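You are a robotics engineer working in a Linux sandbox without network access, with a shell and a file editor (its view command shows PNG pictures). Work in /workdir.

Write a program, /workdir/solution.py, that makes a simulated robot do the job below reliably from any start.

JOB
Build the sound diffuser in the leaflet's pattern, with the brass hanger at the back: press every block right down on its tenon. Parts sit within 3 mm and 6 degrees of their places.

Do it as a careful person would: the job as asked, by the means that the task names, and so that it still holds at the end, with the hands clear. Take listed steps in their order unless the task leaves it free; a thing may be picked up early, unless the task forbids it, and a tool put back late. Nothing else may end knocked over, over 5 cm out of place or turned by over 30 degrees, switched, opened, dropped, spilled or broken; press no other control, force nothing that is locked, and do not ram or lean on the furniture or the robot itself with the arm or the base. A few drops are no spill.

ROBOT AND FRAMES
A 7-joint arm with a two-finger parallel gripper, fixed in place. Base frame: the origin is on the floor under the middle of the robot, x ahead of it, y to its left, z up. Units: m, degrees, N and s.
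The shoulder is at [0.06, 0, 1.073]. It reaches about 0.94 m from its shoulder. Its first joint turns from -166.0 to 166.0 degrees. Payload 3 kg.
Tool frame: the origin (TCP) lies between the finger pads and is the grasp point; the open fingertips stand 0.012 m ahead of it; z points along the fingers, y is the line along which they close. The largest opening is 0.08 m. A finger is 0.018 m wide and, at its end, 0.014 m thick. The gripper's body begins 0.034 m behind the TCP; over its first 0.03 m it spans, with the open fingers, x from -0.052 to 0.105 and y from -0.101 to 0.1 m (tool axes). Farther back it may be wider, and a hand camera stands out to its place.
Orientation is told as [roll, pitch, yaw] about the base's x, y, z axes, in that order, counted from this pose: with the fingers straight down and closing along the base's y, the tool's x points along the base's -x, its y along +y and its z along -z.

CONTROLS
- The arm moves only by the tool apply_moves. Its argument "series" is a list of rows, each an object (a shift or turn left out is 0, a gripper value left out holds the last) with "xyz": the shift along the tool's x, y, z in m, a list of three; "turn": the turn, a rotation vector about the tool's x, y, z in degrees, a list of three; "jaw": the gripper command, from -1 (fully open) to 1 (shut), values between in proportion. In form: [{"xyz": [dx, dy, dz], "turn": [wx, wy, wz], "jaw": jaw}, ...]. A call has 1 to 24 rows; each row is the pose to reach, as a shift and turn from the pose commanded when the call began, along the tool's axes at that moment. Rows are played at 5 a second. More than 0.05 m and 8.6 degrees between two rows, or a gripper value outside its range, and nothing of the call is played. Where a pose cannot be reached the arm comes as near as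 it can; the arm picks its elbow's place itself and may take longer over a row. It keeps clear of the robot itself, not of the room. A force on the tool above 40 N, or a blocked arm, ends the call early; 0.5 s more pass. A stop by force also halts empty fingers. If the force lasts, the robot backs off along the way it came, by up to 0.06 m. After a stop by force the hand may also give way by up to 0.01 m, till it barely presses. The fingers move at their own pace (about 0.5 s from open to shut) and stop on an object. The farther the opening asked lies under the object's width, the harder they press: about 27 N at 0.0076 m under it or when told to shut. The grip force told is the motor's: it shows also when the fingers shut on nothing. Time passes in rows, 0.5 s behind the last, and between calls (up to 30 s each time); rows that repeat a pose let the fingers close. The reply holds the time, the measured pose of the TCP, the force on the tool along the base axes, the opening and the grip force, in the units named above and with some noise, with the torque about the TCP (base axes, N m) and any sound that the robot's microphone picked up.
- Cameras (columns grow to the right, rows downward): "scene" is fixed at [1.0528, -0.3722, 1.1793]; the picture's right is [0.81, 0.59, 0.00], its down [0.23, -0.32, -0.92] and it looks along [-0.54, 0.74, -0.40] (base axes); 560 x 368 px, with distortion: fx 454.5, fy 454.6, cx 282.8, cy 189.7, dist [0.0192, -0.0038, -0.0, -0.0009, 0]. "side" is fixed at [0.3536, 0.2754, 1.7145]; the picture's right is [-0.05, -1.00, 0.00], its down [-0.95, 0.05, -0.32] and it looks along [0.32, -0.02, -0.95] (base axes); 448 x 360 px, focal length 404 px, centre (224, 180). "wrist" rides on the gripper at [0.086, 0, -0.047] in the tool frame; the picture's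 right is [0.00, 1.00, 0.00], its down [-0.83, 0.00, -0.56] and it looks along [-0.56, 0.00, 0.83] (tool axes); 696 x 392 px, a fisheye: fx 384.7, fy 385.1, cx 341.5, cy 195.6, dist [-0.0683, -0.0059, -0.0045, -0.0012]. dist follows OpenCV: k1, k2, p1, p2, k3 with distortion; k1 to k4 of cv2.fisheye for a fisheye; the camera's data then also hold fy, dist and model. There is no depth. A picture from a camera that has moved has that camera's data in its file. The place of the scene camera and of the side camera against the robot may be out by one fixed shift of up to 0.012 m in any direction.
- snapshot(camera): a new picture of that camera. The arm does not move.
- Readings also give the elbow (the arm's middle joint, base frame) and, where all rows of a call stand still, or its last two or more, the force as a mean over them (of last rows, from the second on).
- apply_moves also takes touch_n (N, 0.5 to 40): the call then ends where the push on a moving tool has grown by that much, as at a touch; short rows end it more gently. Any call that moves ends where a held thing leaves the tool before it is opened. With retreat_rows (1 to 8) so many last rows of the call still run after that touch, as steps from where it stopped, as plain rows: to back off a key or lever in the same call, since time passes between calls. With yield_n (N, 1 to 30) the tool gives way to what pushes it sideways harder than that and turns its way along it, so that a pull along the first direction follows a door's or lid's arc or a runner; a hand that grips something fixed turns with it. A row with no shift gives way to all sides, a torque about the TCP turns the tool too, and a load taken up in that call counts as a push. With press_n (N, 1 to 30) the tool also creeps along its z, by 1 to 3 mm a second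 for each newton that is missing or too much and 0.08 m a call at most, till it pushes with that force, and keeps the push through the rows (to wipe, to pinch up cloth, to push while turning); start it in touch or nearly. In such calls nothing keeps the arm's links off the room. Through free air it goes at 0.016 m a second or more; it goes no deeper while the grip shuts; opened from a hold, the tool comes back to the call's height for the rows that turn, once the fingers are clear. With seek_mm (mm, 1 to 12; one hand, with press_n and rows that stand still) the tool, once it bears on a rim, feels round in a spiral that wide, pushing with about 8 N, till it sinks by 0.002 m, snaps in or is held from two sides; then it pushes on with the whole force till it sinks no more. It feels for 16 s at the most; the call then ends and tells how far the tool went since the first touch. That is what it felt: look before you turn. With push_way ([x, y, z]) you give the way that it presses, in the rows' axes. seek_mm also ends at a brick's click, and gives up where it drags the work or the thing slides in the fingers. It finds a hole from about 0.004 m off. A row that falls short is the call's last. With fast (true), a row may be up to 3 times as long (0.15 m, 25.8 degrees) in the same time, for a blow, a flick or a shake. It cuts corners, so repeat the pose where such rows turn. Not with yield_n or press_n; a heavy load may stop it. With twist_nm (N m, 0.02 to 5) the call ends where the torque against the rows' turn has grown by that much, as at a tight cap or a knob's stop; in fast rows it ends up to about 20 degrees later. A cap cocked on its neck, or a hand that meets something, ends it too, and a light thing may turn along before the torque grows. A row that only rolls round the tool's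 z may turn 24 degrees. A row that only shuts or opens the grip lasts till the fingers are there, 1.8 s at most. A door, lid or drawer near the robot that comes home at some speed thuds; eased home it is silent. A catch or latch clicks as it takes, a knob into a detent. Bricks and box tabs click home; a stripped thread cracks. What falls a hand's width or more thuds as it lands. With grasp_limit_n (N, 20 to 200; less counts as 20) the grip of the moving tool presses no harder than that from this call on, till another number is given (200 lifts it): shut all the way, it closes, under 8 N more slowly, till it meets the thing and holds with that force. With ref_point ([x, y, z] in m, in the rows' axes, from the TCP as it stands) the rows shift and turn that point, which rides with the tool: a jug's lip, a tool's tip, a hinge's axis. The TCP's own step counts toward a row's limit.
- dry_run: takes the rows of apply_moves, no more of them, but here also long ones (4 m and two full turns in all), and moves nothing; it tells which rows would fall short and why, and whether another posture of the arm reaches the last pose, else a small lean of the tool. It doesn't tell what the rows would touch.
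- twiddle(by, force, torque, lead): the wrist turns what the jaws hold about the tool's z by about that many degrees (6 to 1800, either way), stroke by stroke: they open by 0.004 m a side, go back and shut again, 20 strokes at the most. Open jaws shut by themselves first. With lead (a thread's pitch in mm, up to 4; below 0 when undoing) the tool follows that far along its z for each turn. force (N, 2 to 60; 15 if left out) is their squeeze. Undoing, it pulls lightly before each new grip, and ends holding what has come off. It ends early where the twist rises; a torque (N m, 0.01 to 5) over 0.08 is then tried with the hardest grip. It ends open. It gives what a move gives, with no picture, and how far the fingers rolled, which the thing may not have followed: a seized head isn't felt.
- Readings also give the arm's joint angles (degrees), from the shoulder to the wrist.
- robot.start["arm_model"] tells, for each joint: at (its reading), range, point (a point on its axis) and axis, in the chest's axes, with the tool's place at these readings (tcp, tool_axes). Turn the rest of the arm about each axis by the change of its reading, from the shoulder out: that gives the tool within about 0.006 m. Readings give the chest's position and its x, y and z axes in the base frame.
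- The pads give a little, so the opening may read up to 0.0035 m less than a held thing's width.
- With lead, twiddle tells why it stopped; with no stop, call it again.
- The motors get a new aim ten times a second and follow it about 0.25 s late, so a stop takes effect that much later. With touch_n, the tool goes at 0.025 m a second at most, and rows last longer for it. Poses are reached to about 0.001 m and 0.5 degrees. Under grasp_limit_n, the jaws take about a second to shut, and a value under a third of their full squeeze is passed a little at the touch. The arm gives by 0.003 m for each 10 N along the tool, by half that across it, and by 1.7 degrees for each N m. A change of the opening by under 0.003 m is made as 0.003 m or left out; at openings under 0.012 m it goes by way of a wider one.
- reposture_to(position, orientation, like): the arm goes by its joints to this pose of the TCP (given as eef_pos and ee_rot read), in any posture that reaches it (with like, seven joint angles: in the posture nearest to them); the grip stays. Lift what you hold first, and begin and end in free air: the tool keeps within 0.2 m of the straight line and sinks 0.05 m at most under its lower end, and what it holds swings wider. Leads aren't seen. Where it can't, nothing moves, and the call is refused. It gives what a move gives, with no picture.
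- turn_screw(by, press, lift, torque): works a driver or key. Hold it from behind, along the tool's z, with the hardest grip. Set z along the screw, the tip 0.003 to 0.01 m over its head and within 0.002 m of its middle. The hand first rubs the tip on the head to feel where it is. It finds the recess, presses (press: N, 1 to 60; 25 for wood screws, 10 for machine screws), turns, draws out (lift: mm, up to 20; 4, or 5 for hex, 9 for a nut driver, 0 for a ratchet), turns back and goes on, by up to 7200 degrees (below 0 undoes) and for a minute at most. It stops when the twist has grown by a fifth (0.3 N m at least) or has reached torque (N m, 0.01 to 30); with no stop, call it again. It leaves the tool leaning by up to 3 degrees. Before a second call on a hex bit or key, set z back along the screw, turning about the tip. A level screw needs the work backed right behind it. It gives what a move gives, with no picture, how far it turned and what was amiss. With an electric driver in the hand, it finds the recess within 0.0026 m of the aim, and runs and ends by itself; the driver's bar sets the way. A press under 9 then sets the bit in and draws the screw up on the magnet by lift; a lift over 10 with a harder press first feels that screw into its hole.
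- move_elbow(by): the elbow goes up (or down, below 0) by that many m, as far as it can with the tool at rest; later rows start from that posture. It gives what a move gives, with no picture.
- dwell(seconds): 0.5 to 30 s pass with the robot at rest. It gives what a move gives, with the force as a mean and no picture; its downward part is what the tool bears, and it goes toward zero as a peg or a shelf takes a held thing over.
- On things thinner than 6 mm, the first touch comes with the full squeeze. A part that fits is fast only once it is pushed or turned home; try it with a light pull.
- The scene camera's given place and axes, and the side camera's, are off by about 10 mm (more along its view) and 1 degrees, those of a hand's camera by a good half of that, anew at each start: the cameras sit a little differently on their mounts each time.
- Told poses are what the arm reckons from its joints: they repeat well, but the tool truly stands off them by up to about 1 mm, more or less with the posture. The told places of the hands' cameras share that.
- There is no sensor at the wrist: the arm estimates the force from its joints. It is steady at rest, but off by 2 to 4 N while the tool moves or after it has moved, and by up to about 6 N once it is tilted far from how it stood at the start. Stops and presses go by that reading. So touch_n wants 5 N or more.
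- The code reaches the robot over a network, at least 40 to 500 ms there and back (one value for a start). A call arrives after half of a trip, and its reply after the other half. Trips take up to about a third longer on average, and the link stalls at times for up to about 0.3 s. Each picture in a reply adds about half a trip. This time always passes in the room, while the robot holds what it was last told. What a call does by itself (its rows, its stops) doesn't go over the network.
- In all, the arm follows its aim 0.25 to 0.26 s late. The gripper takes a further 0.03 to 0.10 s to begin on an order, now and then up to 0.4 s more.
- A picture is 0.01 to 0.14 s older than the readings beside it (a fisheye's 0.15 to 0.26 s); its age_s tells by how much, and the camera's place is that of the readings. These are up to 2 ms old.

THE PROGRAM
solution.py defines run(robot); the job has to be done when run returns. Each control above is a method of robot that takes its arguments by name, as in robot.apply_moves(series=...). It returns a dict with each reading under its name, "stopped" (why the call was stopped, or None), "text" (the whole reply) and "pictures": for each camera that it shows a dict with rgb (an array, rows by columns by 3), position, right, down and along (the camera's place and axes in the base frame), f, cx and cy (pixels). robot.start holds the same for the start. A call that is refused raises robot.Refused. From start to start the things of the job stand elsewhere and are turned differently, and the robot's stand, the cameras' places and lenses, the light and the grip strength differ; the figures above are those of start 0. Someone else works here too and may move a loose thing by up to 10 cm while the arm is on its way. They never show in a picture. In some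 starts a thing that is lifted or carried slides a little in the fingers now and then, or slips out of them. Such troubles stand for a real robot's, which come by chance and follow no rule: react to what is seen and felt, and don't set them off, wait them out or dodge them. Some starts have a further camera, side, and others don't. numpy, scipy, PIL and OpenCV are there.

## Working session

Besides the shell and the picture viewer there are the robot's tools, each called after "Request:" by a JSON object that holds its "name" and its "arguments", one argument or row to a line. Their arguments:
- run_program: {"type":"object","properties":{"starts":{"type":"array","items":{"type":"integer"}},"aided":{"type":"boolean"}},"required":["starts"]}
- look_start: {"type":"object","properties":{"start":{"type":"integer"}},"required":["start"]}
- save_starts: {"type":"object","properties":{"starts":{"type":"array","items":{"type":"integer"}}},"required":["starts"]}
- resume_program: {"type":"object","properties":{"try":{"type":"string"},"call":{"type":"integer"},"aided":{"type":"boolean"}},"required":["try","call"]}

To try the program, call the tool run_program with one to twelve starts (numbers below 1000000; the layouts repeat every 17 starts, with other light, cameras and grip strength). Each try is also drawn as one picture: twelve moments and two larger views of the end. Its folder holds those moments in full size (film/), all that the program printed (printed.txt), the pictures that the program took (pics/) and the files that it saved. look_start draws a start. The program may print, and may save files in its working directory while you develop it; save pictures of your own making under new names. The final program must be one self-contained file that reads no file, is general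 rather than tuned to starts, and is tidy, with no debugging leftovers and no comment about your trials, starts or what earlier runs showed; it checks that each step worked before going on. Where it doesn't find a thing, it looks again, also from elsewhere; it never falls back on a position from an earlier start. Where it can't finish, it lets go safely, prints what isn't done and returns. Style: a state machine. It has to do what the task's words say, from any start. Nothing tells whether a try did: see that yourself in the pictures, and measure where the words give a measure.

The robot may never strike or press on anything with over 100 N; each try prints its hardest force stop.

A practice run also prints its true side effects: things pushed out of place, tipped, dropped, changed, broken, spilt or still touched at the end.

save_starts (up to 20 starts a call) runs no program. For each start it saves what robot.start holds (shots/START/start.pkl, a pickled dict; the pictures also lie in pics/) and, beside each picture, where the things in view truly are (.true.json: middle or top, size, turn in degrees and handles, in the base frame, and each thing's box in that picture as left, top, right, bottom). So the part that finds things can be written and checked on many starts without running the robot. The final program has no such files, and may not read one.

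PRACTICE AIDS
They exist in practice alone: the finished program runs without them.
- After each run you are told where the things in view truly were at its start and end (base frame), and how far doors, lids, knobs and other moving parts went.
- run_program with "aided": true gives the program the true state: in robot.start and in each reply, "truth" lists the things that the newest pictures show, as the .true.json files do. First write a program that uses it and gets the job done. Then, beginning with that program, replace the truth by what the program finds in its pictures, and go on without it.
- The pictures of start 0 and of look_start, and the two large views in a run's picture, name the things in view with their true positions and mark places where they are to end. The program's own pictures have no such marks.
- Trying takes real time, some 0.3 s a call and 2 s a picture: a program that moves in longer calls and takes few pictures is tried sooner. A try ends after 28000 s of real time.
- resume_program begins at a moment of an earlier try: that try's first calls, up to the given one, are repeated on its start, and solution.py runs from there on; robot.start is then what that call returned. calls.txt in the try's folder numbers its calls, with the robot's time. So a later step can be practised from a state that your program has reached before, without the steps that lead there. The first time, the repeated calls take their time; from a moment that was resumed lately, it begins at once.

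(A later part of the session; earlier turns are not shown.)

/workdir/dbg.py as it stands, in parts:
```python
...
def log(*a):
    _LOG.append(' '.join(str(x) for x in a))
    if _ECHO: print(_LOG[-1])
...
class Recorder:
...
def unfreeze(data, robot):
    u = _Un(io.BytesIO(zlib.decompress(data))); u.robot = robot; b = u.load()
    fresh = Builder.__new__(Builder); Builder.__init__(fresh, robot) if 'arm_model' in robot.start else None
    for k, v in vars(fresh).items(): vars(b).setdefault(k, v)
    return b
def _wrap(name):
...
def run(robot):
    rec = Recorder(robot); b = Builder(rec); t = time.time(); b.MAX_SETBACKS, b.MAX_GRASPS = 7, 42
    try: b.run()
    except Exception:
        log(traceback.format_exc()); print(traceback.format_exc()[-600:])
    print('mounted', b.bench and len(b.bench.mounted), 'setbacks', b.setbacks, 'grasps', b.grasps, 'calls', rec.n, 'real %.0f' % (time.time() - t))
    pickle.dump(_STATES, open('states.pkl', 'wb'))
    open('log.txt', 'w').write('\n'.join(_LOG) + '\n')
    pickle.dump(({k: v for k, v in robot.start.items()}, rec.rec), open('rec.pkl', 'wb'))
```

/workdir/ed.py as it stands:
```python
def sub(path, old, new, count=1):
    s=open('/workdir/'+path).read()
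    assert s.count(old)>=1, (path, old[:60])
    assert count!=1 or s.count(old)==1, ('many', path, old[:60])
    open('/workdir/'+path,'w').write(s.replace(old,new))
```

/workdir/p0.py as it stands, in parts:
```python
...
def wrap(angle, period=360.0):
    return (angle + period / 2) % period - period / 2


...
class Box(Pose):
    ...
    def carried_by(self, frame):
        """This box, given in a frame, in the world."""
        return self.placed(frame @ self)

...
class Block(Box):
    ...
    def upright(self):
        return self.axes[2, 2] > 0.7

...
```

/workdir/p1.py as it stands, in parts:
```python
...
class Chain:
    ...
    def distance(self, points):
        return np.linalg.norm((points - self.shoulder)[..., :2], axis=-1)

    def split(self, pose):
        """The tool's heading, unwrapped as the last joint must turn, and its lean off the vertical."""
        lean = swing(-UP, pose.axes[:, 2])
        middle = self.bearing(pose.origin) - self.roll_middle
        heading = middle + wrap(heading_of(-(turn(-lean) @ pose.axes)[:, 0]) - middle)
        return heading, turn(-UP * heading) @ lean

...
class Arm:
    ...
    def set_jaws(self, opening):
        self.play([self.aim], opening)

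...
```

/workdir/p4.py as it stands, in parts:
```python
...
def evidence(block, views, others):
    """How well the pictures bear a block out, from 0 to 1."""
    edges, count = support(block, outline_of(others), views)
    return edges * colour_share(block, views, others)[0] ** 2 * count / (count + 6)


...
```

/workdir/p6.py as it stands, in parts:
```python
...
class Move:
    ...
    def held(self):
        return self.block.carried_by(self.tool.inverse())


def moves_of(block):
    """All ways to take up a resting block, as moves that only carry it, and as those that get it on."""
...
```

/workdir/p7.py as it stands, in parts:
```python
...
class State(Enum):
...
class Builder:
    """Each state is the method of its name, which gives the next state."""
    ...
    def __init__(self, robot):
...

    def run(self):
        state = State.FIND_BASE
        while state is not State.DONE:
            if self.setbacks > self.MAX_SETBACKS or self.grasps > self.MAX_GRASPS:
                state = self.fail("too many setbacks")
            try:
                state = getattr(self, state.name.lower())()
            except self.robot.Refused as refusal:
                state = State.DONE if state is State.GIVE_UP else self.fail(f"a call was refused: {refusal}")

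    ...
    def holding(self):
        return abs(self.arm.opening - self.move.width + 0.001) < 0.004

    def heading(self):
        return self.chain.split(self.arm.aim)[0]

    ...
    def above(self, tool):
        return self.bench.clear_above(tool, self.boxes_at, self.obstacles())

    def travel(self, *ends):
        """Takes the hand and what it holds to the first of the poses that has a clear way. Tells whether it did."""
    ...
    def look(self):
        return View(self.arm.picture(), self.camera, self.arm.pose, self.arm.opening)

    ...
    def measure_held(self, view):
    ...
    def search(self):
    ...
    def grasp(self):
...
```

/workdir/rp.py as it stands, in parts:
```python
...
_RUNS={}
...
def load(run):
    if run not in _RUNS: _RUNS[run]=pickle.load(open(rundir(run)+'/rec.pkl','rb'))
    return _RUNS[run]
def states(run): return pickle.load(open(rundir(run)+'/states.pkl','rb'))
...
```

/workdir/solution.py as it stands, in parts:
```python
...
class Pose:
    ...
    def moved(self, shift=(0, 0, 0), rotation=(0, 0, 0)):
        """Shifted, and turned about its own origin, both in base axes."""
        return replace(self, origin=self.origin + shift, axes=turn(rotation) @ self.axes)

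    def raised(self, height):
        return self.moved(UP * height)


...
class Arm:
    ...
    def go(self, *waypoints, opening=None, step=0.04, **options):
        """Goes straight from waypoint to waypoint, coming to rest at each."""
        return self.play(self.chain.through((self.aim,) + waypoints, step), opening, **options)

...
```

Request:
{"name": "run_program", "arguments": {
  "starts": [2,4,5,6,7,8,9,10],
  "aided": true
}}

```text
start 2: the program ran to its end; ended at 1412 s after 727 calls; force stops 0; side effects: none; picture: runs/010_start2/film.png
truly, at the start (base frame, m): orange block middle [0.479, 0.585, 0.77], turned -33.0 degrees; teal block middle [0.756, 0.156, 0.775], turned -44.0 degrees; cream block middle [0.409, 0.39, 0.788], turned -48.0 degrees; black block middle [0.684, 0.213, 0.763], turned -60.0 degrees; black block middle [0.754, 0.045, 0.763], turned -47.0 degrees; cream block middle [0.354, 0.445, 0.788], turned -42.0 degrees; orange block middle [0.36, 0.572, 0.77], turned 25.0 degrees; teal block middle [0.757, 0.268, 0.775], turned -41.0 degrees; cream block middle [0.466, 0.446, 0.788], turned -45.0 degrees; black block middle [0.82, 0.109, 0.763], turned -87.0 degrees; teal block middle [0.282, 0.474, 0.77], turned 68.0 degrees; orange block middle [0.699, 0.1, 0.8], turned -48.0 degrees; teal block middle [0.513, 0.493, 0.77], turned -148.0 degrees; orange block middle [0.644, 0.155, 0.8], turned -47.0 degrees; black block middle [0.812, 0.213, 0.763], turned -42.0 degrees; cream block middle [0.41, 0.482, 0.77], turned 54.0 degrees
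truly, at the end (base frame, m): orange block middle [0.431, 0.401, 0.77], turned -5.0 degrees; teal block middle [0.483, 0.329, 0.794], turned 45.0 degrees; cream block middle [0.585, 0.362, 0.806], turned -135.0 degrees; black block middle [0.686, 0.329, 0.781], turned -45.0 degrees; black block middle [0.551, 0.396, 0.781], turned -45.0 degrees; cream block middle [0.585, 0.227, 0.806], turned -45.0 degrees; orange block middle [0.619, 0.261, 0.819], turned -135.0 degrees; teal block middle [0.619, 0.396, 0.794], turned -45.0 degrees; cream block middle [0.517, 0.362, 0.806], turned -45.0 degrees; black block middle [0.551, 0.261, 0.781], turned -45.0 degrees; teal block middle [0.585, 0.295, 0.794], turned -135.0 degrees; orange block middle [0.585, 0.43, 0.819], turned -45.0 degrees; teal block middle [0.652, 0.295, 0.794], turned -135.0 degrees; orange block middle [0.517, 0.295, 0.819], turned -135.0 degrees; black block middle [0.551, 0.329, 0.781], turned -45.0 degrees; cream block middle [0.652, 0.362, 0.806], turned -45.0 degrees
Stopped, as too many setbacks. Not mounted: orange at row 2, column 3.
mounted 15 setbacks 8 grasps 36 calls 727 real 1773

start 4: the program ran to its end; ended at 978 s after 570 calls; force stops 1, the hardest at 40 N; side effects: none; picture: runs/010_start4/film.png
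truly, at the start (base frame, m): orange block middle [0.361, 0.523, 0.8], turned -49.0 degrees; teal block middle [0.65, 0.121, 0.775], turned -44.0 degrees; cream block middle [0.303, 0.354, 0.788], turned -48.0 degrees; black block middle [0.612, 0.182, 0.763], turned 142.0 degrees; black block middle [0.648, 0.009, 0.763], turned -47.0 degrees; cream block middle [0.248, 0.409, 0.788], turned -42.0 degrees; orange block middle [0.25, 0.521, 0.8], turned -46.0 degrees; teal block middle [0.651, 0.233, 0.775], turned -41.0 degrees; cream block middle [0.36, 0.411, 0.788], turned -45.0 degrees; black block middle [0.705, 0.066, 0.763], turned -49.0 degrees; teal block middle [0.182, 0.443, 0.77], turned -69.0 degrees; orange block middle [0.593, 0.064, 0.8], turned -48.0 degrees; teal block middle [0.462, 0.485, 0.77], turned 99.0 degrees; orange block middle [0.538, 0.119, 0.8], turned -47.0 degrees; black block middle [0.706, 0.177, 0.763], turned -42.0 degrees; cream block middle [0.296, 0.455, 0.77], turned 129.0 degrees
truly, at the end (base frame, m): orange block middle [0.478, 0.396, 0.819], turned -45.0 degrees; teal block middle [0.546, 0.26, 0.794], turned -45.0 degrees; cream block middle [0.546, 0.328, 0.806], turned -45.0 degrees; black block middle [0.444, 0.226, 0.781], turned -45.0 degrees; black block middle [0.444, 0.362, 0.781], turned -45.0 degrees; cream block middle [0.478, 0.328, 0.806], turned -45.0 degrees; orange block middle [0.512, 0.226, 0.819], turned -45.0 degrees; teal block middle [0.512, 0.362, 0.794], turned -45.0 degrees; cream block middle [0.41, 0.328, 0.806], turned -135.0 degrees; black block middle [0.444, 0.294, 0.781], turned -135.0 degrees; teal block middle [0.478, 0.26, 0.794], turned 45.0 degrees; orange block middle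 [0.512, 0.294, 0.819], turned -45.0 degrees; teal block middle [0.376, 0.294, 0.794], turned 135.0 degrees; orange block middle [0.41, 0.26, 0.819], turned 45.0 degrees; black block middle [0.58, 0.294, 0.781], turned -45.0 degrees; cream block middle [0.478, 0.192, 0.806], turned 45.0 degrees
The diffuser is built: all 16 blocks are pressed home.
mounted 16 setbacks 0 grasps 26 calls 570 real 1307

start 5: the program ran to its end; ended at 145 s after 92 calls; force stops 0; side effects: none; picture: runs/010_start5/film.png
truly, at the start (base frame, m): orange block middle [0.503, 0.593, 0.8], turned -49.0 degrees; teal block middle [0.779, 0.201, 0.77], turned -41.0 degrees; cream block middle [0.445, 0.425, 0.788], turned -48.0 degrees; black block middle [0.733, 0.268, 0.763], turned -75.0 degrees; black block middle [0.79, 0.08, 0.763], turned -47.0 degrees; cream block middle [0.39, 0.48, 0.788], turned -42.0 degrees; orange block middle [0.391, 0.592, 0.8], turned -46.0 degrees; teal block middle [0.822, 0.35, 0.77], turned 55.0 degrees; cream block middle [0.501, 0.482, 0.788], turned -45.0 degrees; black block middle [0.846, 0.136, 0.763], turned -49.0 degrees; teal block middle [0.334, 0.535, 0.775], turned -44.0 degrees; orange block middle [0.735, 0.135, 0.8], turned -48.0 degrees; teal block middle [0.583, 0.549, 0.77], turned -155.0 degrees; orange block middle [0.68, 0.19, 0.8], turned -47.0 degrees; black block middle [0.848, 0.231, 0.763], turned 34.0 degrees; cream block middle [0.446, 0.537, 0.788], turned -46.0 degrees
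truly, at the end (base frame, m): orange block middle [0.503, 0.593, 0.8], turned -49.0 degrees; teal block middle [0.779, 0.201, 0.77], turned -41.0 degrees; cream block middle [0.445, 0.425, 0.788], turned -48.0 degrees; black block middle [0.733, 0.268, 0.763], turned -75.0 degrees; black block middle [0.79, 0.08, 0.763], turned -47.0 degrees; cream block middle [0.39, 0.48, 0.788], turned -42.0 degrees; orange block middle [0.391, 0.592, 0.8], turned -46.0 degrees; teal block middle [0.822, 0.35, 0.77], turned 55.0 degrees; cream block middle [0.501, 0.482, 0.788], turned -45.0 degrees; black block middle [0.846, 0.136, 0.763], turned -49.0 degrees; teal block middle [0.334, 0.535, 0.775], turned -44.0 degrees; orange block middle [0.735, 0.135, 0.8], turned -48.0 degrees; teal block middle [0.583, 0.549, 0.77], turned -155.0 degrees; orange block middle [0.68, 0.19, 0.8], turned -47.0 degrees; black block middle [0.848, 0.231, 0.763], turned 34.0 degrees; cream block middle [0.446, 0.537, 0.788], turned -46.0 degrees
Stopped, as the base couldn't be measured or the leaflet couldn't be read. Not mounted: all blocks.
mounted 0 setbacks 0 grasps 0 calls 92 real 159

start 6: the program ran to its end; ended at 1025 s after 523 calls; force stops 0; side effects: none; picture: runs/010_start6/film.png
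truly, at the start (base frame, m): orange block middle [0.467, 0.487, 0.8], turned -49.0 degrees; teal block middle [0.756, 0.086, 0.775], turned -44.0 degrees; cream block middle [0.409, 0.319, 0.788], turned -48.0 degrees; black block middle [0.701, 0.141, 0.763], turned -43.0 degrees; black block middle [0.754, -0.026, 0.763], turned -47.0 degrees; cream block middle [0.354, 0.374, 0.788], turned -42.0 degrees; orange block middle [0.356, 0.486, 0.8], turned -46.0 degrees; teal block middle [0.756, 0.224, 0.77], turned -1.0 degrees; cream block middle [0.466, 0.375, 0.788], turned -45.0 degrees; black block middle [0.811, 0.03, 0.763], turned -49.0 degrees; teal block middle [0.299, 0.429, 0.775], turned -44.0 degrees; orange block middle [0.699, 0.029, 0.8], turned -48.0 degrees; teal block middle [0.523, 0.432, 0.775], turned -43.0 degrees; orange block middle [0.644, 0.084, 0.8], turned -47.0 degrees; black block middle [0.812, 0.142, 0.763], turned -42.0 degrees; cream block middle [0.402, 0.425, 0.77], turned 30.0 degrees
truly, at the end (base frame, m): orange block middle [0.584, 0.359, 0.819], turned -135.0 degrees; teal block middle [0.652, 0.223, 0.794], turned -45.0 degrees; cream block middle [0.584, 0.291, 0.806], turned -45.0 degrees; black block middle [0.686, 0.257, 0.781], turned -45.0 degrees; black block middle [0.55, 0.325, 0.781], turned -45.0 degrees; cream block middle [0.516, 0.291, 0.806], turned -135.0 degrees; orange block middle [0.618, 0.257, 0.819], turned -45.0 degrees; teal block middle [0.584, 0.223, 0.794], turned 45.0 degrees; cream block middle [0.584, 0.155, 0.806], turned -45.0 degrees; black block middle [0.55, 0.189, 0.781], turned -45.0 degrees; teal block middle [0.482, 0.257, 0.794], turned -135.0 degrees; orange block middle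 [0.516, 0.223, 0.819], turned -45.0 degrees; teal block middle [0.618, 0.325, 0.794], turned -45.0 degrees; orange block middle [0.618, 0.189, 0.819], turned -45.0 degrees; black block middle [0.55, 0.257, 0.781], turned -45.0 degrees; cream block middle [0.652, 0.291, 0.806], turned 135.0 degrees
The diffuser is built: all 16 blocks are pressed home.
mounted 16 setbacks 0 grasps 24 calls 523 real 1319

start 7: the program ran to its end; ended at 910 s after 515 calls; force stops 0; side effects: none; picture: runs/010_start7/film.png
truly, at the start (base frame, m): orange block middle [0.432, 0.523, 0.8], turned -49.0 degrees; teal block middle [0.721, 0.121, 0.775], turned -44.0 degrees; cream block middle [0.374, 0.354, 0.788], turned -48.0 degrees; black block middle [0.665, 0.176, 0.763], turned -43.0 degrees; black block middle [0.719, 0.009, 0.763], turned -47.0 degrees; cream block middle [0.319, 0.409, 0.788], turned -42.0 degrees; orange block middle [0.352, 0.548, 0.77], turned -86.0 degrees; teal block middle [0.774, 0.294, 0.767], turned 45.0 degrees; cream block middle [0.431, 0.411, 0.788], turned -45.0 degrees; black block middle [0.776, 0.066, 0.763], turned -49.0 degrees; teal block middle [0.264, 0.465, 0.775], turned -44.0 degrees; orange block middle [0.664, 0.064, 0.8], turned -48.0 degrees; teal block middle [0.487, 0.467, 0.775], turned -43.0 degrees; orange block middle [0.609, 0.119, 0.8], turned -47.0 degrees; black block middle [0.777, 0.177, 0.763], turned -42.0 degrees; cream block middle [0.376, 0.466, 0.788], turned -46.0 degrees
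truly, at the end (base frame, m): orange block middle [0.549, 0.394, 0.819], turned -45.0 degrees; teal block middle [0.447, 0.292, 0.794], turned -45.0 degrees; cream block middle [0.481, 0.326, 0.806], turned -135.0 degrees; black block middle [0.515, 0.225, 0.781], turned -45.0 degrees; black block middle [0.515, 0.36, 0.781], turned -45.0 degrees; cream block middle [0.549, 0.326, 0.806], turned -46.0 degrees; orange block middle [0.583, 0.292, 0.819], turned 45.0 degrees; teal block middle [0.549, 0.258, 0.794], turned 45.0 degrees; cream block middle [0.549, 0.191, 0.806], turned -45.0 degrees; black block middle [0.65, 0.292, 0.781], turned -45.0 degrees; teal block middle [0.583, 0.36, 0.794], turned -45.0 degrees; orange block middle [0.481, 0.258, 0.819], turned -45.0 degrees; teal block middle [0.617, 0.258, 0.794], turned -45.0 degrees; orange block middle [0.583, 0.225, 0.819], turned -45.0 degrees; black block middle [0.515, 0.292, 0.781], turned -45.0 degrees; cream block middle [0.617, 0.326, 0.806], turned -45.0 degrees
The diffuser is built: all 16 blocks are pressed home.
mounted 16 setbacks 2 grasps 23 calls 515 real 1213

start 8: the program ran to its end; ended at 645 s after 321 calls; force stops 0; side effects: none; picture: runs/010_start8/film.png
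truly, at the start (base frame, m): orange block middle [0.397, 0.487, 0.8], turned -49.0 degrees; teal block middle [0.685, 0.086, 0.775], turned -44.0 degrees; cream block middle [0.339, 0.319, 0.788], turned -48.0 degrees; black block middle [0.63, 0.141, 0.763], turned -43.0 degrees; black block middle [0.684, -0.026, 0.763], turned -47.0 degrees; cream block middle [0.284, 0.374, 0.788], turned -42.0 degrees; orange block middle [0.293, 0.507, 0.77], turned -82.0 degrees; teal block middle [0.687, 0.197, 0.775], turned -41.0 degrees; cream block middle [0.395, 0.375, 0.788], turned -45.0 degrees; black block middle [0.74, 0.03, 0.763], turned -49.0 degrees; teal block middle [0.203, 0.408, 0.77], turned -10.0 degrees; orange block middle [0.629, 0.029, 0.8], turned -48.0 degrees; teal block middle [0.485, 0.441, 0.77], turned -84.0 degrees; orange block middle [0.573, 0.084, 0.8], turned -47.0 degrees; black block middle [0.747, 0.124, 0.763], turned -147.0 degrees; cream block middle [0.34, 0.431, 0.788], turned -46.0 degrees
truly, at the end (base frame, m): orange block middle [0.397, 0.487, 0.8], turned -49.0 degrees; teal block middle [0.146, 0.527, 0.767], turned -45.0 degrees; cream block middle [0.339, 0.319, 0.788], turned -48.0 degrees; black block middle [0.479, 0.19, 0.781], turned -45.0 degrees; black block middle [0.702, 0.154, 0.77], turned 20.0 degrees; cream block middle [0.284, 0.374, 0.788], turned -42.0 degrees; orange block middle [0.293, 0.507, 0.77], turned -82.0 degrees; teal block middle [0.751, -0.069, 0.767], turned -45.0 degrees; cream block middle [0.395, 0.375, 0.788], turned -45.0 degrees; black block middle [0.479, 0.258, 0.781], turned -135.0 degrees; teal block middle [0.203, 0.408, 0.77], turned -8.0 degrees; orange block middle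 [0.629, 0.029, 0.8], turned -48.0 degrees; teal block middle [0.485, 0.441, 0.77], turned -85.0 degrees; orange block middle [0.379, 0.647, 0.792], turned -45.0 degrees; black block middle [0.615, 0.258, 0.781], turned 135.0 degrees; cream block middle [0.34, 0.431, 0.788], turned -46.0 degrees
Stopped, as no block of the next step can be found and taken up. Not mounted: orange at row 1, column 1; teal at row 1, column 2; cream at row 1, column 3; black at row 2, column 1; cream at row 2, column 2; orange at row 2, column 3; teal at row 2, column 4; cream at row 3, column 1; teal at row 3, column 3; orange at row 3, column 4; teal at row 4, column 1; orange at row 4, column 2; cream at row 4, column 4.
mounted 3 setbacks 3 grasps 8 calls 321 real 951

start 9: the program ran to its end; ended at 1052 s after 594 calls; force stops 1, the hardest at 40 N; side effects: none; picture: runs/010_start9/film.png
truly, at the start (base frame, m): orange block middle [0.479, 0.64, 0.77], turned 30.0 degrees; teal block middle [0.756, 0.227, 0.775], turned -44.0 degrees; cream block middle [0.409, 0.46, 0.788], turned -48.0 degrees; black block middle [0.701, 0.282, 0.763], turned -43.0 degrees; black block middle [0.754, 0.115, 0.763], turned -47.0 degrees; cream block middle [0.354, 0.515, 0.788], turned -42.0 degrees; orange block middle [0.368, 0.653, 0.77], turned -103.0 degrees; teal block middle [0.765, 0.368, 0.77], turned 133.0 degrees; cream block middle [0.484, 0.515, 0.77], turned -100.0 degrees; black block middle [0.824, 0.2, 0.763], turned 118.0 degrees; teal block middle [0.299, 0.571, 0.775], turned -44.0 degrees; orange block middle [0.699, 0.17, 0.8], turned -48.0 degrees; teal block middle [0.549, 0.582, 0.77], turned -14.0 degrees; orange block middle [0.644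, 0.226, 0.8], turned -47.0 degrees; black block middle [0.812, 0.284, 0.763], turned -42.0 degrees; cream block middle [0.411, 0.572, 0.788], turned -46.0 degrees
truly, at the end (base frame, m): orange block middle [0.618, 0.399, 0.819], turned -135.0 degrees; teal block middle [0.618, 0.467, 0.794], turned -45.0 degrees; cream block middle [0.516, 0.433, 0.806], turned -135.0 degrees; black block middle [0.55, 0.399, 0.781], turned -135.0 degrees; black block middle [0.55, 0.467, 0.781], turned -45.0 degrees; cream block middle [0.584, 0.433, 0.806], turned -45.0 degrees; orange block middle [0.618, 0.331, 0.819], turned 45.0 degrees; teal block middle [0.652, 0.365, 0.794], turned -45.0 degrees; cream block middle [0.652, 0.433, 0.806], turned -135.0 degrees; black block middle [0.686, 0.399, 0.781], turned 135.0 degrees; teal block middle [0.483, 0.399, 0.794], turned -135.0 degrees; orange block middle [0.584, 0.501, 0.819], turned -135.0 degrees; teal block middle [0.584, 0.365, 0.794], turned 135.0 degrees; orange block middle [0.516, 0.365, 0.819], turned -45.0 degrees; black block middle [0.55, 0.331, 0.781], turned -135.0 degrees; cream block middle [0.584, 0.297, 0.806], turned -45.0 degrees
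The diffuser is built: all 16 blocks are pressed home.
mounted 16 setbacks 0 grasps 28 calls 594 real 1444

start 10: the program ran to its end; ended at 1250 s after 653 calls; force stops 0; side effects: none; picture: runs/010_start10/film.png
truly, at the start (base frame, m): orange block middle [0.487, 0.53, 0.77], turned 60.0 degrees; teal block middle [0.756, 0.086, 0.775], turned -44.0 degrees; cream block middle [0.409, 0.319, 0.788], turned -48.0 degrees; black block middle [0.697, 0.155, 0.763], turned 81.0 degrees; black block middle [0.754, -0.026, 0.763], turned -47.0 degrees; cream block middle [0.354, 0.374, 0.788], turned -42.0 degrees; orange block middle [0.356, 0.486, 0.8], turned -46.0 degrees; teal block middle [0.757, 0.197, 0.775], turned -41.0 degrees; cream block middle [0.466, 0.375, 0.788], turned -45.0 degrees; black block middle [0.811, 0.03, 0.763], turned -49.0 degrees; teal block middle [0.299, 0.429, 0.775], turned -44.0 degrees; orange block middle [0.699, 0.029, 0.8], turned -48.0 degrees; teal block middle [0.523, 0.432, 0.775], turned -43.0 degrees; orange block middle [0.644, 0.084, 0.8], turned -47.0 degrees; black block middle [0.812, 0.142, 0.763], turned -42.0 degrees; cream block middle [0.426, 0.453, 0.77], turned 134.0 degrees
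truly, at the end (base frame, m): orange block middle [0.618, 0.258, 0.819], turned -134.0 degrees; teal block middle [0.618, 0.326, 0.794], turned 45.0 degrees; cream block middle [0.584, 0.292, 0.806], turned -135.0 degrees; black block middle [0.551, 0.19, 0.781], turned 135.0 degrees; black block middle [0.55, 0.326, 0.781], turned -44.0 degrees; cream block middle [0.652, 0.292, 0.806], turned -45.0 degrees; orange block middle [0.584, 0.36, 0.819], turned -45.0 degrees; teal block middle [0.483, 0.258, 0.794], turned -45.0 degrees; cream block middle [0.517, 0.292, 0.806], turned -45.0 degrees; black block middle [0.551, 0.258, 0.781], turned -135.0 degrees; teal block middle [0.584, 0.224, 0.794], turned -45.0 degrees; orange block middle [0.618, 0.19, 0.819], turned -45.0 degrees; teal block middle [0.652, 0.224, 0.794], turned -45.0 degrees; orange block middle [0.517, 0.224, 0.819], turned -45.0 degrees; black block middle [0.686, 0.258, 0.781], turned -45.0 degrees; cream block middle [0.585, 0.156, 0.806], turned -45.0 degrees
The diffuser is built: all 16 blocks are pressed home.
mounted 16 setbacks 5 grasps 30 calls 653 real 1575
```

```bash
cd /workdir; python3 rep.py 010 0; grep -h -B3 -A1 SETBACK runs/010_start2/log.txt | cut -c1-150 | head -60
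```

```text
== 010_start10 cam [1.9 -1.2 4.9] [-0.6 -0.5 -0.1] cast [0.22 -0.
  B B-12 pa:t B pa:t24 B T T T pa:o T C C C ! C pa:o pr:c_44 C ! C ! C O O ! O pr:o_ pr:o_24 O pr:o_ pr:o_25 ! pr:o_25 O
  ins stops 2 of 16 seeks 2 2nd press 0 snaps 16 heard [': thud']
== 010_start2 cam [3.0 -5.0 5.5] [0.1 0.3 0.3] cast [0.27 -0.43 
  B-12 pa:t ! pa:t B pa:o B pa:t24 B ! B T T pr:t_24 pr:t_55 T ! T pr:t_10 pr:t_54 T C C C pr:c_ pr:c_45 C ! C O O ! O pr:o_ pr:o_35 O ! O pr:o_ pr:o_24 ! pr:o_ pr:o_24 !
  ins stops 1 of 15 seeks 1 2nd press 0 snaps 15 heard [': thud', ': thud']
== 010_start4 cam [0.8 -5.4 10.0] [-0.0 0.2 0.0] cast [0.20 -0.3
  B B-11 pa:t B pa:o B-11 T pa:o T pa:c pr:t_-24 T pa:c pr:t_12 pr:t_-25 T-11 C C C11 pr:c_35 pr:c_-34 C O O O O-12
  ins stops 0 of 16 seeks 0 2nd press 0 snaps 16 heard []
== 010_start5 cam [-5.1 -15.9 21.8] [-0.7 0.0 0.2] cast [0.28 -0
  
  ins stops 0 of 0 seeks 0 2nd press 0 snaps 0 heard []
== 010_start6 cam [-5.0 2.3 8.6] [0.6 1.0 0.0] cast [0.22 -0.36 
  B B B-11 pa:o B pa:o T pa:o T pa:o T pr:t_ pr:t_-25 T C C C pr:c_ pr:c_-25 C O O O O
  ins stops 2 of 16 seeks 2 2nd press 0 snaps 16 heard []
== 010_start7 cam [3.4 0.9 -1.0] [0.6 -0.1 0.3] cast [0.26 -0.47
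  B B B-11 pa:o B ! B T pa:o T pa:o T pr:t_-29 T C C C C ! C O O O pr:o_-24 O
  ins stops 3 of 16 seeks 3 2nd press 0 snaps 16 heard []
== 010_start8 cam [-2.9 3.8 -5.8] [0.2 0.5 -0.4] cast [0.40 -0.5
  B B-12 ! pa:t B ! pa:o B pa:t25 B !
  ins stops 0 of 3 seeks 0 2nd press 0 snaps 3 heard []
== 010_start9 cam [1.4 -0.2 -2.2] [0.8 0.4 0.7] cast [0.22 -0.42
  B-12 pa:o B pa:o pa:t B B-12 T T pr:t_ pr:t_54 T pr:t_12 pr:t_-25 T C C C pr:c_24 pr:c_-24 C O O pr:o_-25 O pr:o_ pr:o_24 O
  ins stops 4 of 16 seeks 4 2nd press 0 snaps 16 heard []
APPROACH>GRASP #52 5s q[-14 74 12 59] 
GRASP>CARRY #56 9s q[-12 72 13 51] 
     call 57 apply_moves {} z0.8334 F [-0.8 -0.9 -0.2] w0.0000 stopped in row 3: the held thing left the tool; the commanded pose is now the measured 
    SETBACK 1 at line carry1592
CARRY>SEARCH #57 3s q[-12 74 12 54] 
--
GRASP>CARRY #171 9s q[6 63 -8 53] 
    hand [-0.6 0.4 7.5] d[-0.7 0.4 -0.7] rot[0.5 -1.4 0.2] ev0.70
     call 174 apply_moves {} z0.9001 F [-0.6 -1.5 0.8] w0.0000 stopped in row 11: the held thing left the tool; the commanded pose is now the measured
    SETBACK 2 at line carry1604
CARRY>SEARCH #174 9s q[5 118 -4 41] 
--
APPROACH>GRASP #293 4s q[-13 78 11 57] 
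GRASP>CARRY #297 8s q[-13 76 14 50] 
     call 298 apply_moves {} z0.8189 F [-0.6 0.6 2.9] w0.0000 stopped in row 2: the held thing left the tool; the commanded pose is now the measured o
    SETBACK 3 at line carry1592
CARRY>SEARCH #298 2s q[-13 77 13 52] 
--
APPROACH>GRASP #482 5s q[6 129 -2 36] 
GRASP>CARRY #486 7s q[6 128 -5 28] 
     call 487 apply_moves {} z0.8516 F [-1.1 1.0 0.1] w0.0000 stopped in row 2: the held thing left the tool; the commanded pose is now the measured o
    SETBACK 4 at line carry1592
CARRY>SEARCH #487 2s q[6 129 -4 32] 
--
GRASP>CARRY #549 5s q[2 124 -2 32] 
    hand [-0.4 0.8 43.9] d[0.1 0.8 -1.6] rot[-0.1 -0.3 0.4] ev0.75
     call 552 apply_moves {} z0.9745 F [-1.3 -0.7 0.1] w0.0000 stopped in row 13: the held thing left the tool; the commanded pose is now the measured
    SETBACK 5 at line carry1604
CARRY>SEARCH #552 7s q[-9 133 0 46] 
--
APPROACH>GRASP #620 5s q[-8 94 6 53] 
GRASP>CARRY #624 8s q[-8 94 7 46] 
     call 625 apply_moves {} z0.8769 F [-1.8 -0.1 0.6] w0.0000 stopped in row 2: the held thing left the tool; the commanded pose is now the measured 
    SETBACK 6 at line carry1592
CARRY>SEARCH #625 2s q[-8 95 6 49] 
--
GRASP>CARRY #683 11s q[-15 128 59 38] 
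    hand [32.7 0.6 27.3] d[0.0 0.6 -0.4] rot[0.3 -0.1 0.1] ev0.68
     call 686 apply_moves {} z0.9332 F [-0.7 -1.1 0.8] w0.0000 stopped in row 7: the held thing left the tool; the commanded pose is now the measured 
    SETBACK 7 at line carry1604
CARRY>SEARCH #686 8s q[-20 129 34 51] 
--
GRASP>CARRY #723 9s q[8 129 45 30] 
    hand [32.4 0.4 26.8] d[-0.4 0.4 -1.0] rot[0.3 -0.0 -0.3] ev0.68
     call 726 apply_moves {} z0.9624 F [-0.8 -1.6 -0.3] w0.0000 stopped in row 5: the held thing left the tool; the commanded pose is now the measured
    SETBACK 8 at line carry1604
CARRY>SEARCH #726 8s q[5 132 33 50] 
```

```bash
cd /workdir && for s in 10 8 7; do echo == $s; grep -h -B2 -A2 SETBACK runs/010_start$s/log.txt | grep -v "^--" | cut -c1-125; done; tail -12 runs/010_start8/log.txt | cut -c1-330; cut -c1-200 runs/010_start5/log.txt
```

```text
== 10
APPROACH>GRASP #315 4s q[15 142 -2 32] 
     call 318 apply_moves {'touch_n': 8.0} z0.8402 F [-1.8 -0.4 5.7] w0.0569 stopped in row 2: touch
    SETBACK 1 at line grasp1578
GRASP>SEARCH #318 6s q[13 142 -8 24] 
SEARCH>PLAN #331 22s q[10 139 -2 47] lacking [] o[166 -80 35] o[244 -80 35] o_[-261 124 4] c_[-249 25 5] o[-421 108 26] c[-19
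GRASP>CARRY #391 7s q[-3 128 3 28] 
     call 392 apply_moves {} z0.8507 F [-1.7 0.1 1.0] w0.0000 stopped in row 2: the held thing left the tool; the commanded p
    SETBACK 2 at line carry1592
CARRY>SEARCH #392 2s q[-3 129 2 31] 
SEARCH>PLAN #403 21s q[-5 126 -2 50] lacking [] o[166 -80 35] o[244 -80 35] o_[-260 124 4] o[-190 -90 34] c[-330 -31 23]
    hand [-0.5 0.2 33.2] d[-1.3 0.2 0.1] rot[-0.2 -0.2 -0.2] ev0.64
     call 413 apply_moves {} z0.9595 F [-1.0 2.9 1.3] w0.0000 stopped in row 5: the held thing left the tool; the commanded p
    SETBACK 3 at line carry1604
CARRY>SEARCH #413 6s q[-6 128 1 46] 
SEARCH>PLAN #423 19s q[-9 127 -2 49] lacking [] o[166 -80 35] o[244 -80 35] o_[-260 124 4] o[-190 -90 34] c[-331 -30 23]
    hand [0.2 0.3 44.7] d[-0.6 0.3 -0.1] rot[0.1 0.9 -0.1] ev0.65
     call 479 apply_moves {} z0.9824 F [-1.5 1.5 0.2] w0.0000 stopped in row 5: the held thing left the tool; the commanded p
    SETBACK 4 at line carry1604
CARRY>SEARCH #479 6s q[-22 109 8 54] 
SEARCH>PLAN #490 16s q[-9 110 1 54] lacking [] o[166 -81 35] o_[-261 124 4] o_?[244 3 5]
    hand [32.9 0.2 27.0] d[0.4 0.2 -0.6] rot[0.1 0.1 -0.1] ev0.69
     call 594 apply_moves {} z0.9075 F [-0.9 0.3 0.3] w0.0000 stopped in row 3: the held thing left the tool; the commanded p
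    SETBACK 5 at line carry1604
CARRY>SEARCH #594 6s q[-3 106 34 53] 
SEARCH>PLAN #604 17s q[7 106 -5 56] lacking [] o_?[-241 80 5]
== 8
    hand [1.3 0.4 7.7] d[-0.4 0.4 -0.3] rot[0.2 -1.7 -0.2] ev0.73
     call 65 apply_moves {} z0.8978 F [2.8 -0.5 -0.7] w0.0000 stopped in row 9: the held thing left the tool; the commanded p
    SETBACK 1 at line carry1604
CARRY>SEARCH #65 9s q[8 125 10 46] 
SEARCH>PLAN #174 245s q[14 138 1 54] lacking ['black'] o[167 -79 35] c[-166 -0 22] c[-166 -80 22] o[245 -79 35] t[166 81 10] 
APPROACH>GRASP #193 4s q[-3 92 2 50] 
     call 196 apply_moves {'touch_n': 8.0} z0.8058 F [-1.3 -0.5 0.3] w0.0565 stopped in row 4: touch
    SETBACK 2 at line grasp1578
GRASP>SEARCH #196 5s q[-2 90 2 43] 
SEARCH>PLAN #206 17s q[2 89 -4 62] lacking [] o[167 -79 35] c[-166 -0 22] c[-166 -80 22] o[245 -79 35] c[-243 -81 23] b[166 1
     call 288 apply_moves {'touch_n': 22} z0.8086 F [-0.5 -3.4 1.3] w0.0000 stopped in row 18: touch heard: snap
PRESS>PLAN #289 10s q[-10 114 6 41] 
    SETBACK 3 at line plan1528
PLAN>SEARCH #289 87s q[-10 114 6 41] 
SEARCH>PLAN #320 66s q[21 134 -2 49] lacking [] c[-166 -1 22] c[-166 -81 22] o[245 -81 35] c[-244 -81 23] o[-244 79 35] c[-24
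== 7
    hand [-0.5 -0.3 7.3] d[-0.6 -0.3 -0.9] rot[-0.1 -0.9 0.1] ev0.73
     call 123 apply_moves {} z0.8392 F [1.4 0.6 -0.8] w0.0000 stopped in row 7: the held thing left the tool; the commanded p
    SETBACK 1 at line carry1604
CARRY>SEARCH #123 7s q[-4 120 2 33] 
SEARCH>PLAN #134 20s q[-9 118 -1 52] lacking [] c[-165 1 22] c[-165 -79 22] o[245 -79 35] t_[161 162 1]L7 c[-243 -79 22] o[-2
PLAN>APPROACH #362 0s q[7 105 -4 45] MOUNT cream [-167 1 22] h134 p0 cost0.0
APPROACH>GRASP #365 4s q[13 126 -7 38] 
    SETBACK 2 at line grasp1582
GRASP>SEARCH #370 7s q[10 126 -9 29] 
SEARCH>PLAN #381 20s q[8 124 -4 50] lacking [] o_?[-320 42 4] o[409 -80 26] o[300 -169 26] o[-459 -39 26] c[-248 -53 22]
    base d[-0.7 0.1] yaw-0.09 sup0.92
    hand [-0.0 0.3 7.4] d[-0.1 0.1 -0.0] rot[-0.1 0.0 -0.1] ev0.70
    base d[-0.4 -0.1] yaw0.02 sup0.95
     call 283 apply_moves {'touch_n': 12} z0.7900 F [-0.7 -0.3 6.0] w0.0449 
INSERT>PRESS #284 21s q[-8 113 10 31] 
     call 288 apply_moves {'touch_n': 22} z0.8086 F [-0.5 -3.4 1.3] w0.0000 stopped in row 18: touch heard: snap
PRESS>PLAN #289 10s q[-10 114 6 41] 
    SETBACK 3 at line plan1528
PLAN>SEARCH #289 87s q[-10 114 6 41] 
SEARCH>PLAN #320 66s q[21 134 -2 49] lacking [] c[-166 -1 22] c[-166 -81 22] o[245 -81 35] c[-244 -81 23] o[-244 79 35] c[-244 -1 22] t_[-149 109 4] o_?[-331 20 5] t_?[-325 -114 5] t[400 -62 1] b_[208 60 5] o[-369 179 26] t[-449 -70 1]
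PLAN>GIVE_UP #320 82s q[21 134 -2 49] 
GIVE_UP>DONE #321 19s q[21 130 0 56] 
FIND_BASE>SURVEY #2 6s q[-12 121 -1 71] 
SURVEY>GIVE_UP #91 148s q[20 107 -6 63] lacking ['black', 'teal', 'cream', 'orange']  cam [-5.1 -15.9 21.8] [-0.7 0.0 0.2] cast [0.28 -0.42 4.58]
GIVE_UP>DONE #92 6s q[21 102 -5 70] 
```

```bash
cd /workdir && for d in runs/009* runs/010*; do python3 - $d <<'E'
import sys,re
L=open(sys.argv[1]+'/log.txt').read().split('\n'); o=[]
for i,l in enumerate(L):
    m=re.search(r'hand \[(.*?)\] d\[(.*?)\] rot\[(.*?)\]',l)
    if m:
        d=[float(x) for x in m[2].split()]; r=[float(x) for x in m[3].split()]
        if max(map(abs,d))>2.8 or max(map(abs,r))>3: o.append(f'{d}{r}'.replace(', ',' '))
    if 'NONE' in l: o.append('NONE')
print(sys.argv[1][5:],sum('left the tool' in l for l in L),'drops;',' '.join(o))
E
done; python3 - <<'E'
exec(open('/workdir/rp.py').read())
for run in sorted(glob.glob('/workdir/runs/010*')):
    run=run.split('/')[-1]; st,rec=load(run); print(run,sorted({round(r['grasp_force']) for n,k,r in rec if n!='snapshot' and r['grasp_force']>5}), [r['text'].split('\n')[-1][:0] for n,k,r in rec[:1]]); _RUNS.clear()
E
```

```text
009_start1 0 drops; [5.1 1.0 -4.5][-0.2 -0.1 0.1] [-4.0 1.4 5.2][0.5 2.9 0.3] [2.7 -0.7 -5.2][1.1 -1.5 0.3] [-2.9 -1.8 4.9][-0.6 0.8 -0.4]
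009_start14 0 drops; 
009_start2 0 drops; NONE NONE
009_start3 0 drops; [3.7 1.3 -4.3][-0.5 -3.9 -0.3] [-3.6 1.6 4.1][0.4 3.2 0.1]
010_start10 4 drops; [0.1 -0.1 0.8][0.2 3.8 0.3]
010_start2 8 drops; 
010_start4 0 drops; 
010_start5 0 drops; 
010_start6 0 drops; 
010_start7 1 drops; 
010_start8 1 drops; 
010_start9 0 drops; 
010_start10 [29, 30, 32, 33, 34, 42, 43, 44] ['']
010_start2 [19, 20, 21, 22, 23, 27, 28, 29] ['']
010_start4 [17, 18, 19, 20, 24, 25, 26] ['']
010_start5 [] ['']
010_start6 [23, 24, 25, 26, 32, 33, 34] ['']
010_start7 [28, 29, 30, 36, 37, 38] ['']
010_start8 [19, 20, 21, 25, 26, 27] ['']
010_start9 [17, 18, 19, 20, 23, 24, 25] ['']
```

```bash
cd /workdir && python3 - <<'E'
from ed import sub
sub('dbg.py',"""    rec = Recorder(robot); b = Builder(rec); t = time.time(); b.MAX_SETBACKS, b.MAX_GRASPS = 7, 42
    try: b.run()""","""    rec = Recorder(robot); t = time.time()
    if 'RESUME' in globals():
        n, name, data = [s for s in pickle.load(open('/workdir/runs/%s/states.pkl' % RESUME[0], 'rb')) if s[0] == RESUME[1]][RESUME[2] if len(RESUME) > 2 else -1]
        b = unfreeze(data, rec); rec.start = dict(pickle.load(open('/workdir/runs/%s/rec.pkl' % RESUME[0], 'rb'))[0]); first = State[name.upper()]
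    else: b = Builder(rec); first = State.FIND_BASE
    try: SCRIPT(b) if 'SCRIPT' in globals() else b.run(first)""")
sub('dbg.py',"{k: v for k, v in robot.start.items()}","dict(rec.start)")
sub('dbg.py',"    fresh = Builder.__new__(Builder); Builder.__init__(fresh, robot) if 'arm_model' in robot.start else None\n    for k, v in vars(fresh).items(): vars(b).setdefault(k, v)\n","    if 'arm_model' in robot.start:\n        for k, v in vars(Builder(robot)).items(): vars(b).setdefault(k, v)\n")
sub('dbg.py',"b = unfreeze(data, rec); rec.start = dict(pickle.load(open('/workdir/runs/%s/rec.pkl' % RESUME[0], 'rb'))[0]);","rec.start = dict(pickle.load(open('/workdir/runs/%s/rec.pkl' % RESUME[0], 'rb'))[0]); b = unfreeze(data, rec);")
sub('p7.py',"    def run(self):\n        state = State.FIND_BASE\n","    def run(self, state=State.FIND_BASE):\n")
E
cat > build.sh <<'E'
#!/bin/sh
# build.sh [final | extra.py]
cd /workdir; if [ "$1" = final ]; then cat p[0-9].py > solution.py; else cat p[0-9].py dbg.py $1 > solution.py; fi; python3 -m py_compile solution.py && wc -l solution.py
E
cat > /tmp/x.py <<'E'

RESUME=('010_start2',52)
def SCRIPT(b):
    b.move.tool=b.move.tool.moved(b.move.tool.axes[:,2]*.016)
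    print(b.grasp()); 
    for k in range(4):
        b.arm.go(b.arm.aim.raised(.03)); print(b.arm.opening,b.arm.stopped)
        if not b.holding(): break
        b.measure_held(b.look())
    print('\n'.join(l for l in _LOG if 'hand' in l))
E
./build.sh /tmp/x.py; python3 - <<'E'
import pickle
st,rec=pickle.load(open('/workdir/runs/010_start2/rec.pkl','rb'))
print(rec[56][2]['text'][-420:], rec[56][1]['series'][-1], rec[55][2]['clock'], rec[56][2]['clock'])
E
```

```text
1798 solution.py
 -0.2]
wrist_torque: [-0.02, -0.07, -0.09]
gripper_width: 0.0
grasp_force: 20.9
joint angles: [29.4, 53.0, -11.8, 73.8, 11.8, 54.2, -33.8]
elbow: [0.331, 0.1332, 1.1989]
joints allow a turn about the tool's z of: [170.0, -190.0]
chest position: [0.0001, 0.0, 1.073]
chest axes: [[1.0, 0.0, 0.0], [0.0, 1.0, 0.0], [0.0, 0.0, 1.0]]
stopped in row 3: the held thing left the tool; the commanded pose is now the measured one {'xyz': [-0.00019228118526998155, -6.595342829770174e-05, -0.03999948347280359], 'turn': [0.0, 0.0, 0.0]} 132.1 133.5
```

Request:
{"name": "resume_program", "arguments": {
  "try": "runs/010_start2",
  "call": 52,
  "aided": true
}}

```text
start 2: the program ran to its end; ended at 140 s after 12 calls; force stops 0; side effects: diffuser block7 is still touched; picture: runs/011_start2/film.png
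truly, at the start (base frame, m): orange block middle [0.479, 0.585, 0.77], turned -33.0 degrees; teal block middle [0.756, 0.156, 0.775], turned -44.0 degrees; cream block middle [0.409, 0.39, 0.788], turned -48.0 degrees; black block middle [0.684, 0.213, 0.763], turned -60.0 degrees; black block middle [0.754, 0.045, 0.763], turned -47.0 degrees; cream block middle [0.354, 0.445, 0.788], turned -42.0 degrees; orange block middle [0.36, 0.572, 0.77], turned 25.0 degrees; teal block middle [0.757, 0.268, 0.775], turned -41.0 degrees; cream block middle [0.466, 0.446, 0.788], turned -45.0 degrees; black block middle [0.82, 0.109, 0.763], turned -87.0 degrees; teal block middle [0.282, 0.474, 0.77], turned 68.0 degrees; orange block middle [0.699, 0.1, 0.8], turned -48.0 degrees; teal block middle [0.513, 0.493, 0.77], turned -148.0 degrees; orange block middle [0.644, 0.155, 0.8], turned -47.0 degrees; black block middle [0.812, 0.213, 0.763], turned -42.0 degrees; cream block middle [0.41, 0.482, 0.77], turned 54.0 degrees
truly, at the end (base frame, m): orange block middle [0.479, 0.585, 0.77], turned -33.0 degrees; teal block middle [0.756, 0.156, 0.775], turned -44.0 degrees; cream block middle [0.409, 0.39, 0.788], turned -48.0 degrees; black block middle [0.684, 0.213, 0.763], turned -60.0 degrees; black block middle [0.55, 0.395, 0.781], turned -45.0 degrees; cream block middle [0.354, 0.445, 0.788], turned -42.0 degrees; orange block middle [0.36, 0.572, 0.77], turned 25.0 degrees; teal block middle [0.758, 0.269, 0.867], turned -41.0 degrees; cream block middle [0.466, 0.446, 0.788], turned -45.0 degrees; black block middle [0.82, 0.109, 0.763], turned -87.0 degrees; teal block middle [0.282, 0.475, 0.77], turned 68.0 degrees; orange block middle [0.699, 0.1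, 0.8], turned -48.0 degrees; teal block middle [0.513, 0.493, 0.77], turned -148.0 degrees; orange block middle [0.644, 0.155, 0.8], turned -47.0 degrees; black block middle [0.813, 0.213, 0.763], turned -42.0 degrees; cream block middle [0.41, 0.482, 0.77], turned 55.0 degrees
State.CARRY
0.0444 None
0.0442 None
0.0442 None
0.0442 None
    hand [-1.1 0.4 18.4] d[-1.3 0.4 18.0] rot[0.2 0.1 0.1] ev0.48
    hand [-1.1 0.4 28.9] d[-0.1 0.0 10.5] rot[-0.1 0.2 0.1] ev0.74
    hand [-1.2 0.5 29.0] d[-0.1 0.1 0.1] rot[-0.0 0.0 0.1] ev0.75
    hand [-1.2 0.5 29.0] d[-0.1 0.1 0.0] rot[-0.1 -0.0 0.0] ev0.76
mounted 1 setbacks 0 grasps 2 calls 12 real 24
```

```bash
cd /workdir && cat > /tmp/x.py <<'E'

RESUME=('010_start2',52)
def SCRIPT(b):
    B=b.bench; arm=b.arm; out=[]
    blk=min((k for k in B.loose if k.colour=='orange' and k.upright()),key=lambda k:b.chain.distance(k.origin))
    m=min(moves_of(blk)[1],key=lambda m:m.cost+abs(wrap(b.chain.split(m.tool)[0]-45))/100); m.tool=m.tool.raised(-.02); b.move=m
    arm.set_jaws(.056); b.travel(b.above(m.tool)); arm.go(m.tool); B.loose.remove(blk)
    for k in range(40):
        arm.set_jaws(0); b.held=m.held(); t0=None
        if not b.holding(): out.append('lost'); break
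        up=m.tool.raised(.06); ok=arm.go(up,up.raised(.06),up,up.raised(.06),up,step=.02)
        if not ok:
            out.append('DROP(%s)'%arm.stopped[8:18]); arm.set_jaws(.056); arm.go(m.tool,touch_n=8); continue
        v=b.look(); best=max((evidence(c,[v],B.loose),dz) for dz in np.arange(-.002,.045,.001) for c in [m.held().moved([0,0,dz]).carried_by(v.tool)])
        out.append('%d'%round(best[1]*1000)); arm.go(m.tool.raised(best[1]+.002)); arm.set_jaws(.056); arm.go(m.tool)
    print(' '.join(out))
E
./build.sh /tmp/x.py
```

```text
1804 solution.py
```

Request:
{"name": "resume_program", "arguments": {
  "try": "runs/010_start2",
  "call": 52,
  "aided": true
}}

```text
start 2: the program ran to its end; ended at 152 s after 16 calls; force stops 0; side effects: none; picture: runs/012_start2/film.png
truly, at the start (base frame, m): orange block middle [0.479, 0.585, 0.77], turned -33.0 degrees; teal block middle [0.756, 0.156, 0.775], turned -44.0 degrees; cream block middle [0.409, 0.39, 0.788], turned -48.0 degrees; black block middle [0.684, 0.213, 0.763], turned -60.0 degrees; black block middle [0.754, 0.045, 0.763], turned -47.0 degrees; cream block middle [0.354, 0.445, 0.788], turned -42.0 degrees; orange block middle [0.36, 0.572, 0.77], turned 25.0 degrees; teal block middle [0.757, 0.268, 0.775], turned -41.0 degrees; cream block middle [0.466, 0.446, 0.788], turned -45.0 degrees; black block middle [0.82, 0.109, 0.763], turned -87.0 degrees; teal block middle [0.282, 0.474, 0.77], turned 68.0 degrees; orange block middle [0.699, 0.1, 0.8], turned -48.0 degrees; teal block middle [0.513, 0.493, 0.77], turned -148.0 degrees; orange block middle [0.644, 0.155, 0.8], turned -47.0 degrees; black block middle [0.812, 0.213, 0.763], turned -42.0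 degrees; cream block middle [0.41, 0.482, 0.77], turned 54.0 degrees
truly, at the end (base frame, m): orange block middle [0.479, 0.585, 0.77], turned -32.0 degrees; teal block middle [0.756, 0.156, 0.775], turned -44.0 degrees; cream block middle [0.409, 0.39, 0.788], turned -48.0 degrees; black block middle [0.684, 0.213, 0.763], turned -60.0 degrees; black block middle [0.55, 0.395, 0.781], turned -45.0 degrees; cream block middle [0.354, 0.445, 0.788], turned -42.0 degrees; orange block middle [0.36, 0.572, 0.77], turned 25.0 degrees; teal block middle [0.757, 0.268, 0.775], turned -41.0 degrees; cream block middle [0.466, 0.446, 0.788], turned -45.0 degrees; black block middle [0.82, 0.109, 0.763], turned -87.0 degrees; teal block middle [0.282, 0.475, 0.77], turned 67.0 degrees; orange block middle [0.699, 0.1, 0.8], turned -48.0 degrees; teal block middle [0.513, 0.493, 0.77], turned -148.0 degrees; orange block middle [0.659, 0.174, 0.793], turned -59.0 degrees; black block middle [0.813, 0.213, 0.763], turned -42.0 degrees; cream block middle [0.41, 0.482, 0.77], turned 54.0 degrees
0 DROP(in row 13:) lost
mounted 1 setbacks 0 grasps 1 calls 16 real 38
```

```bash
cd /workdir && cat > /tmp/x.py <<'E'

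RESUME=('010_start2',52)
def SCRIPT(b):
    B=b.bench; arm=b.arm; out=[]
    b.move.tool=b.move.tool.moved(b.move.tool.axes[:,2]*.016)
    st=State.GRASP
    while st is not State.PLAN: st=getattr(b,st.name.lower())()
    blk=B.loose[-1]; h=b.heading()
    for k in range(36):
        m=min((m for m in moves_of(blk)[0] if abs(b.chain.split(m.tool)[1][1])<8 and m.width<.05),key=lambda m:m.cost+abs(b.chain.split(m.tool)[0]-h)/100)
        m.tool=m.tool.raised(-.017); b.move=m; b.held=None
        if k==0 or lost: arm.set_jaws(.07); b.travel(b.above(m.tool))
        arm.go(m.tool); arm.set_jaws(0); b.held=m.held(); lost=False
        if not b.holding(): out.append('lost'); break
        up=m.tool.raised(.05); ok=arm.go(up,up.raised(.03),up,up.raised(.03),up,step=.015)
        if not ok:
            out.append('DROP(%s)'%arm.stopped[15:17]); b.held=None; b.doubts=[blk.origin]; p=blk.origin; B.loose.remove(blk); b.search(); lost=True
            blk=min((c for c in B.loose if c.colour=='teal'),key=lambda c:np.linalg.norm(c.origin-p)); continue
        v=b.look(); best=max((evidence(c,[v],[]),dz) for dz in np.arange(-.002,.045,.001) for c in [m.held().moved([0,0,dz]).carried_by(v.tool)])
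        out.append('%d'%round(best[1]*1000)); arm.go(m.tool.raised(best[1]+.001)); arm.set_jaws(.06)
    print(' '.join(out))
E
./build.sh /tmp/x.py
```

```text
1809 solution.py
```

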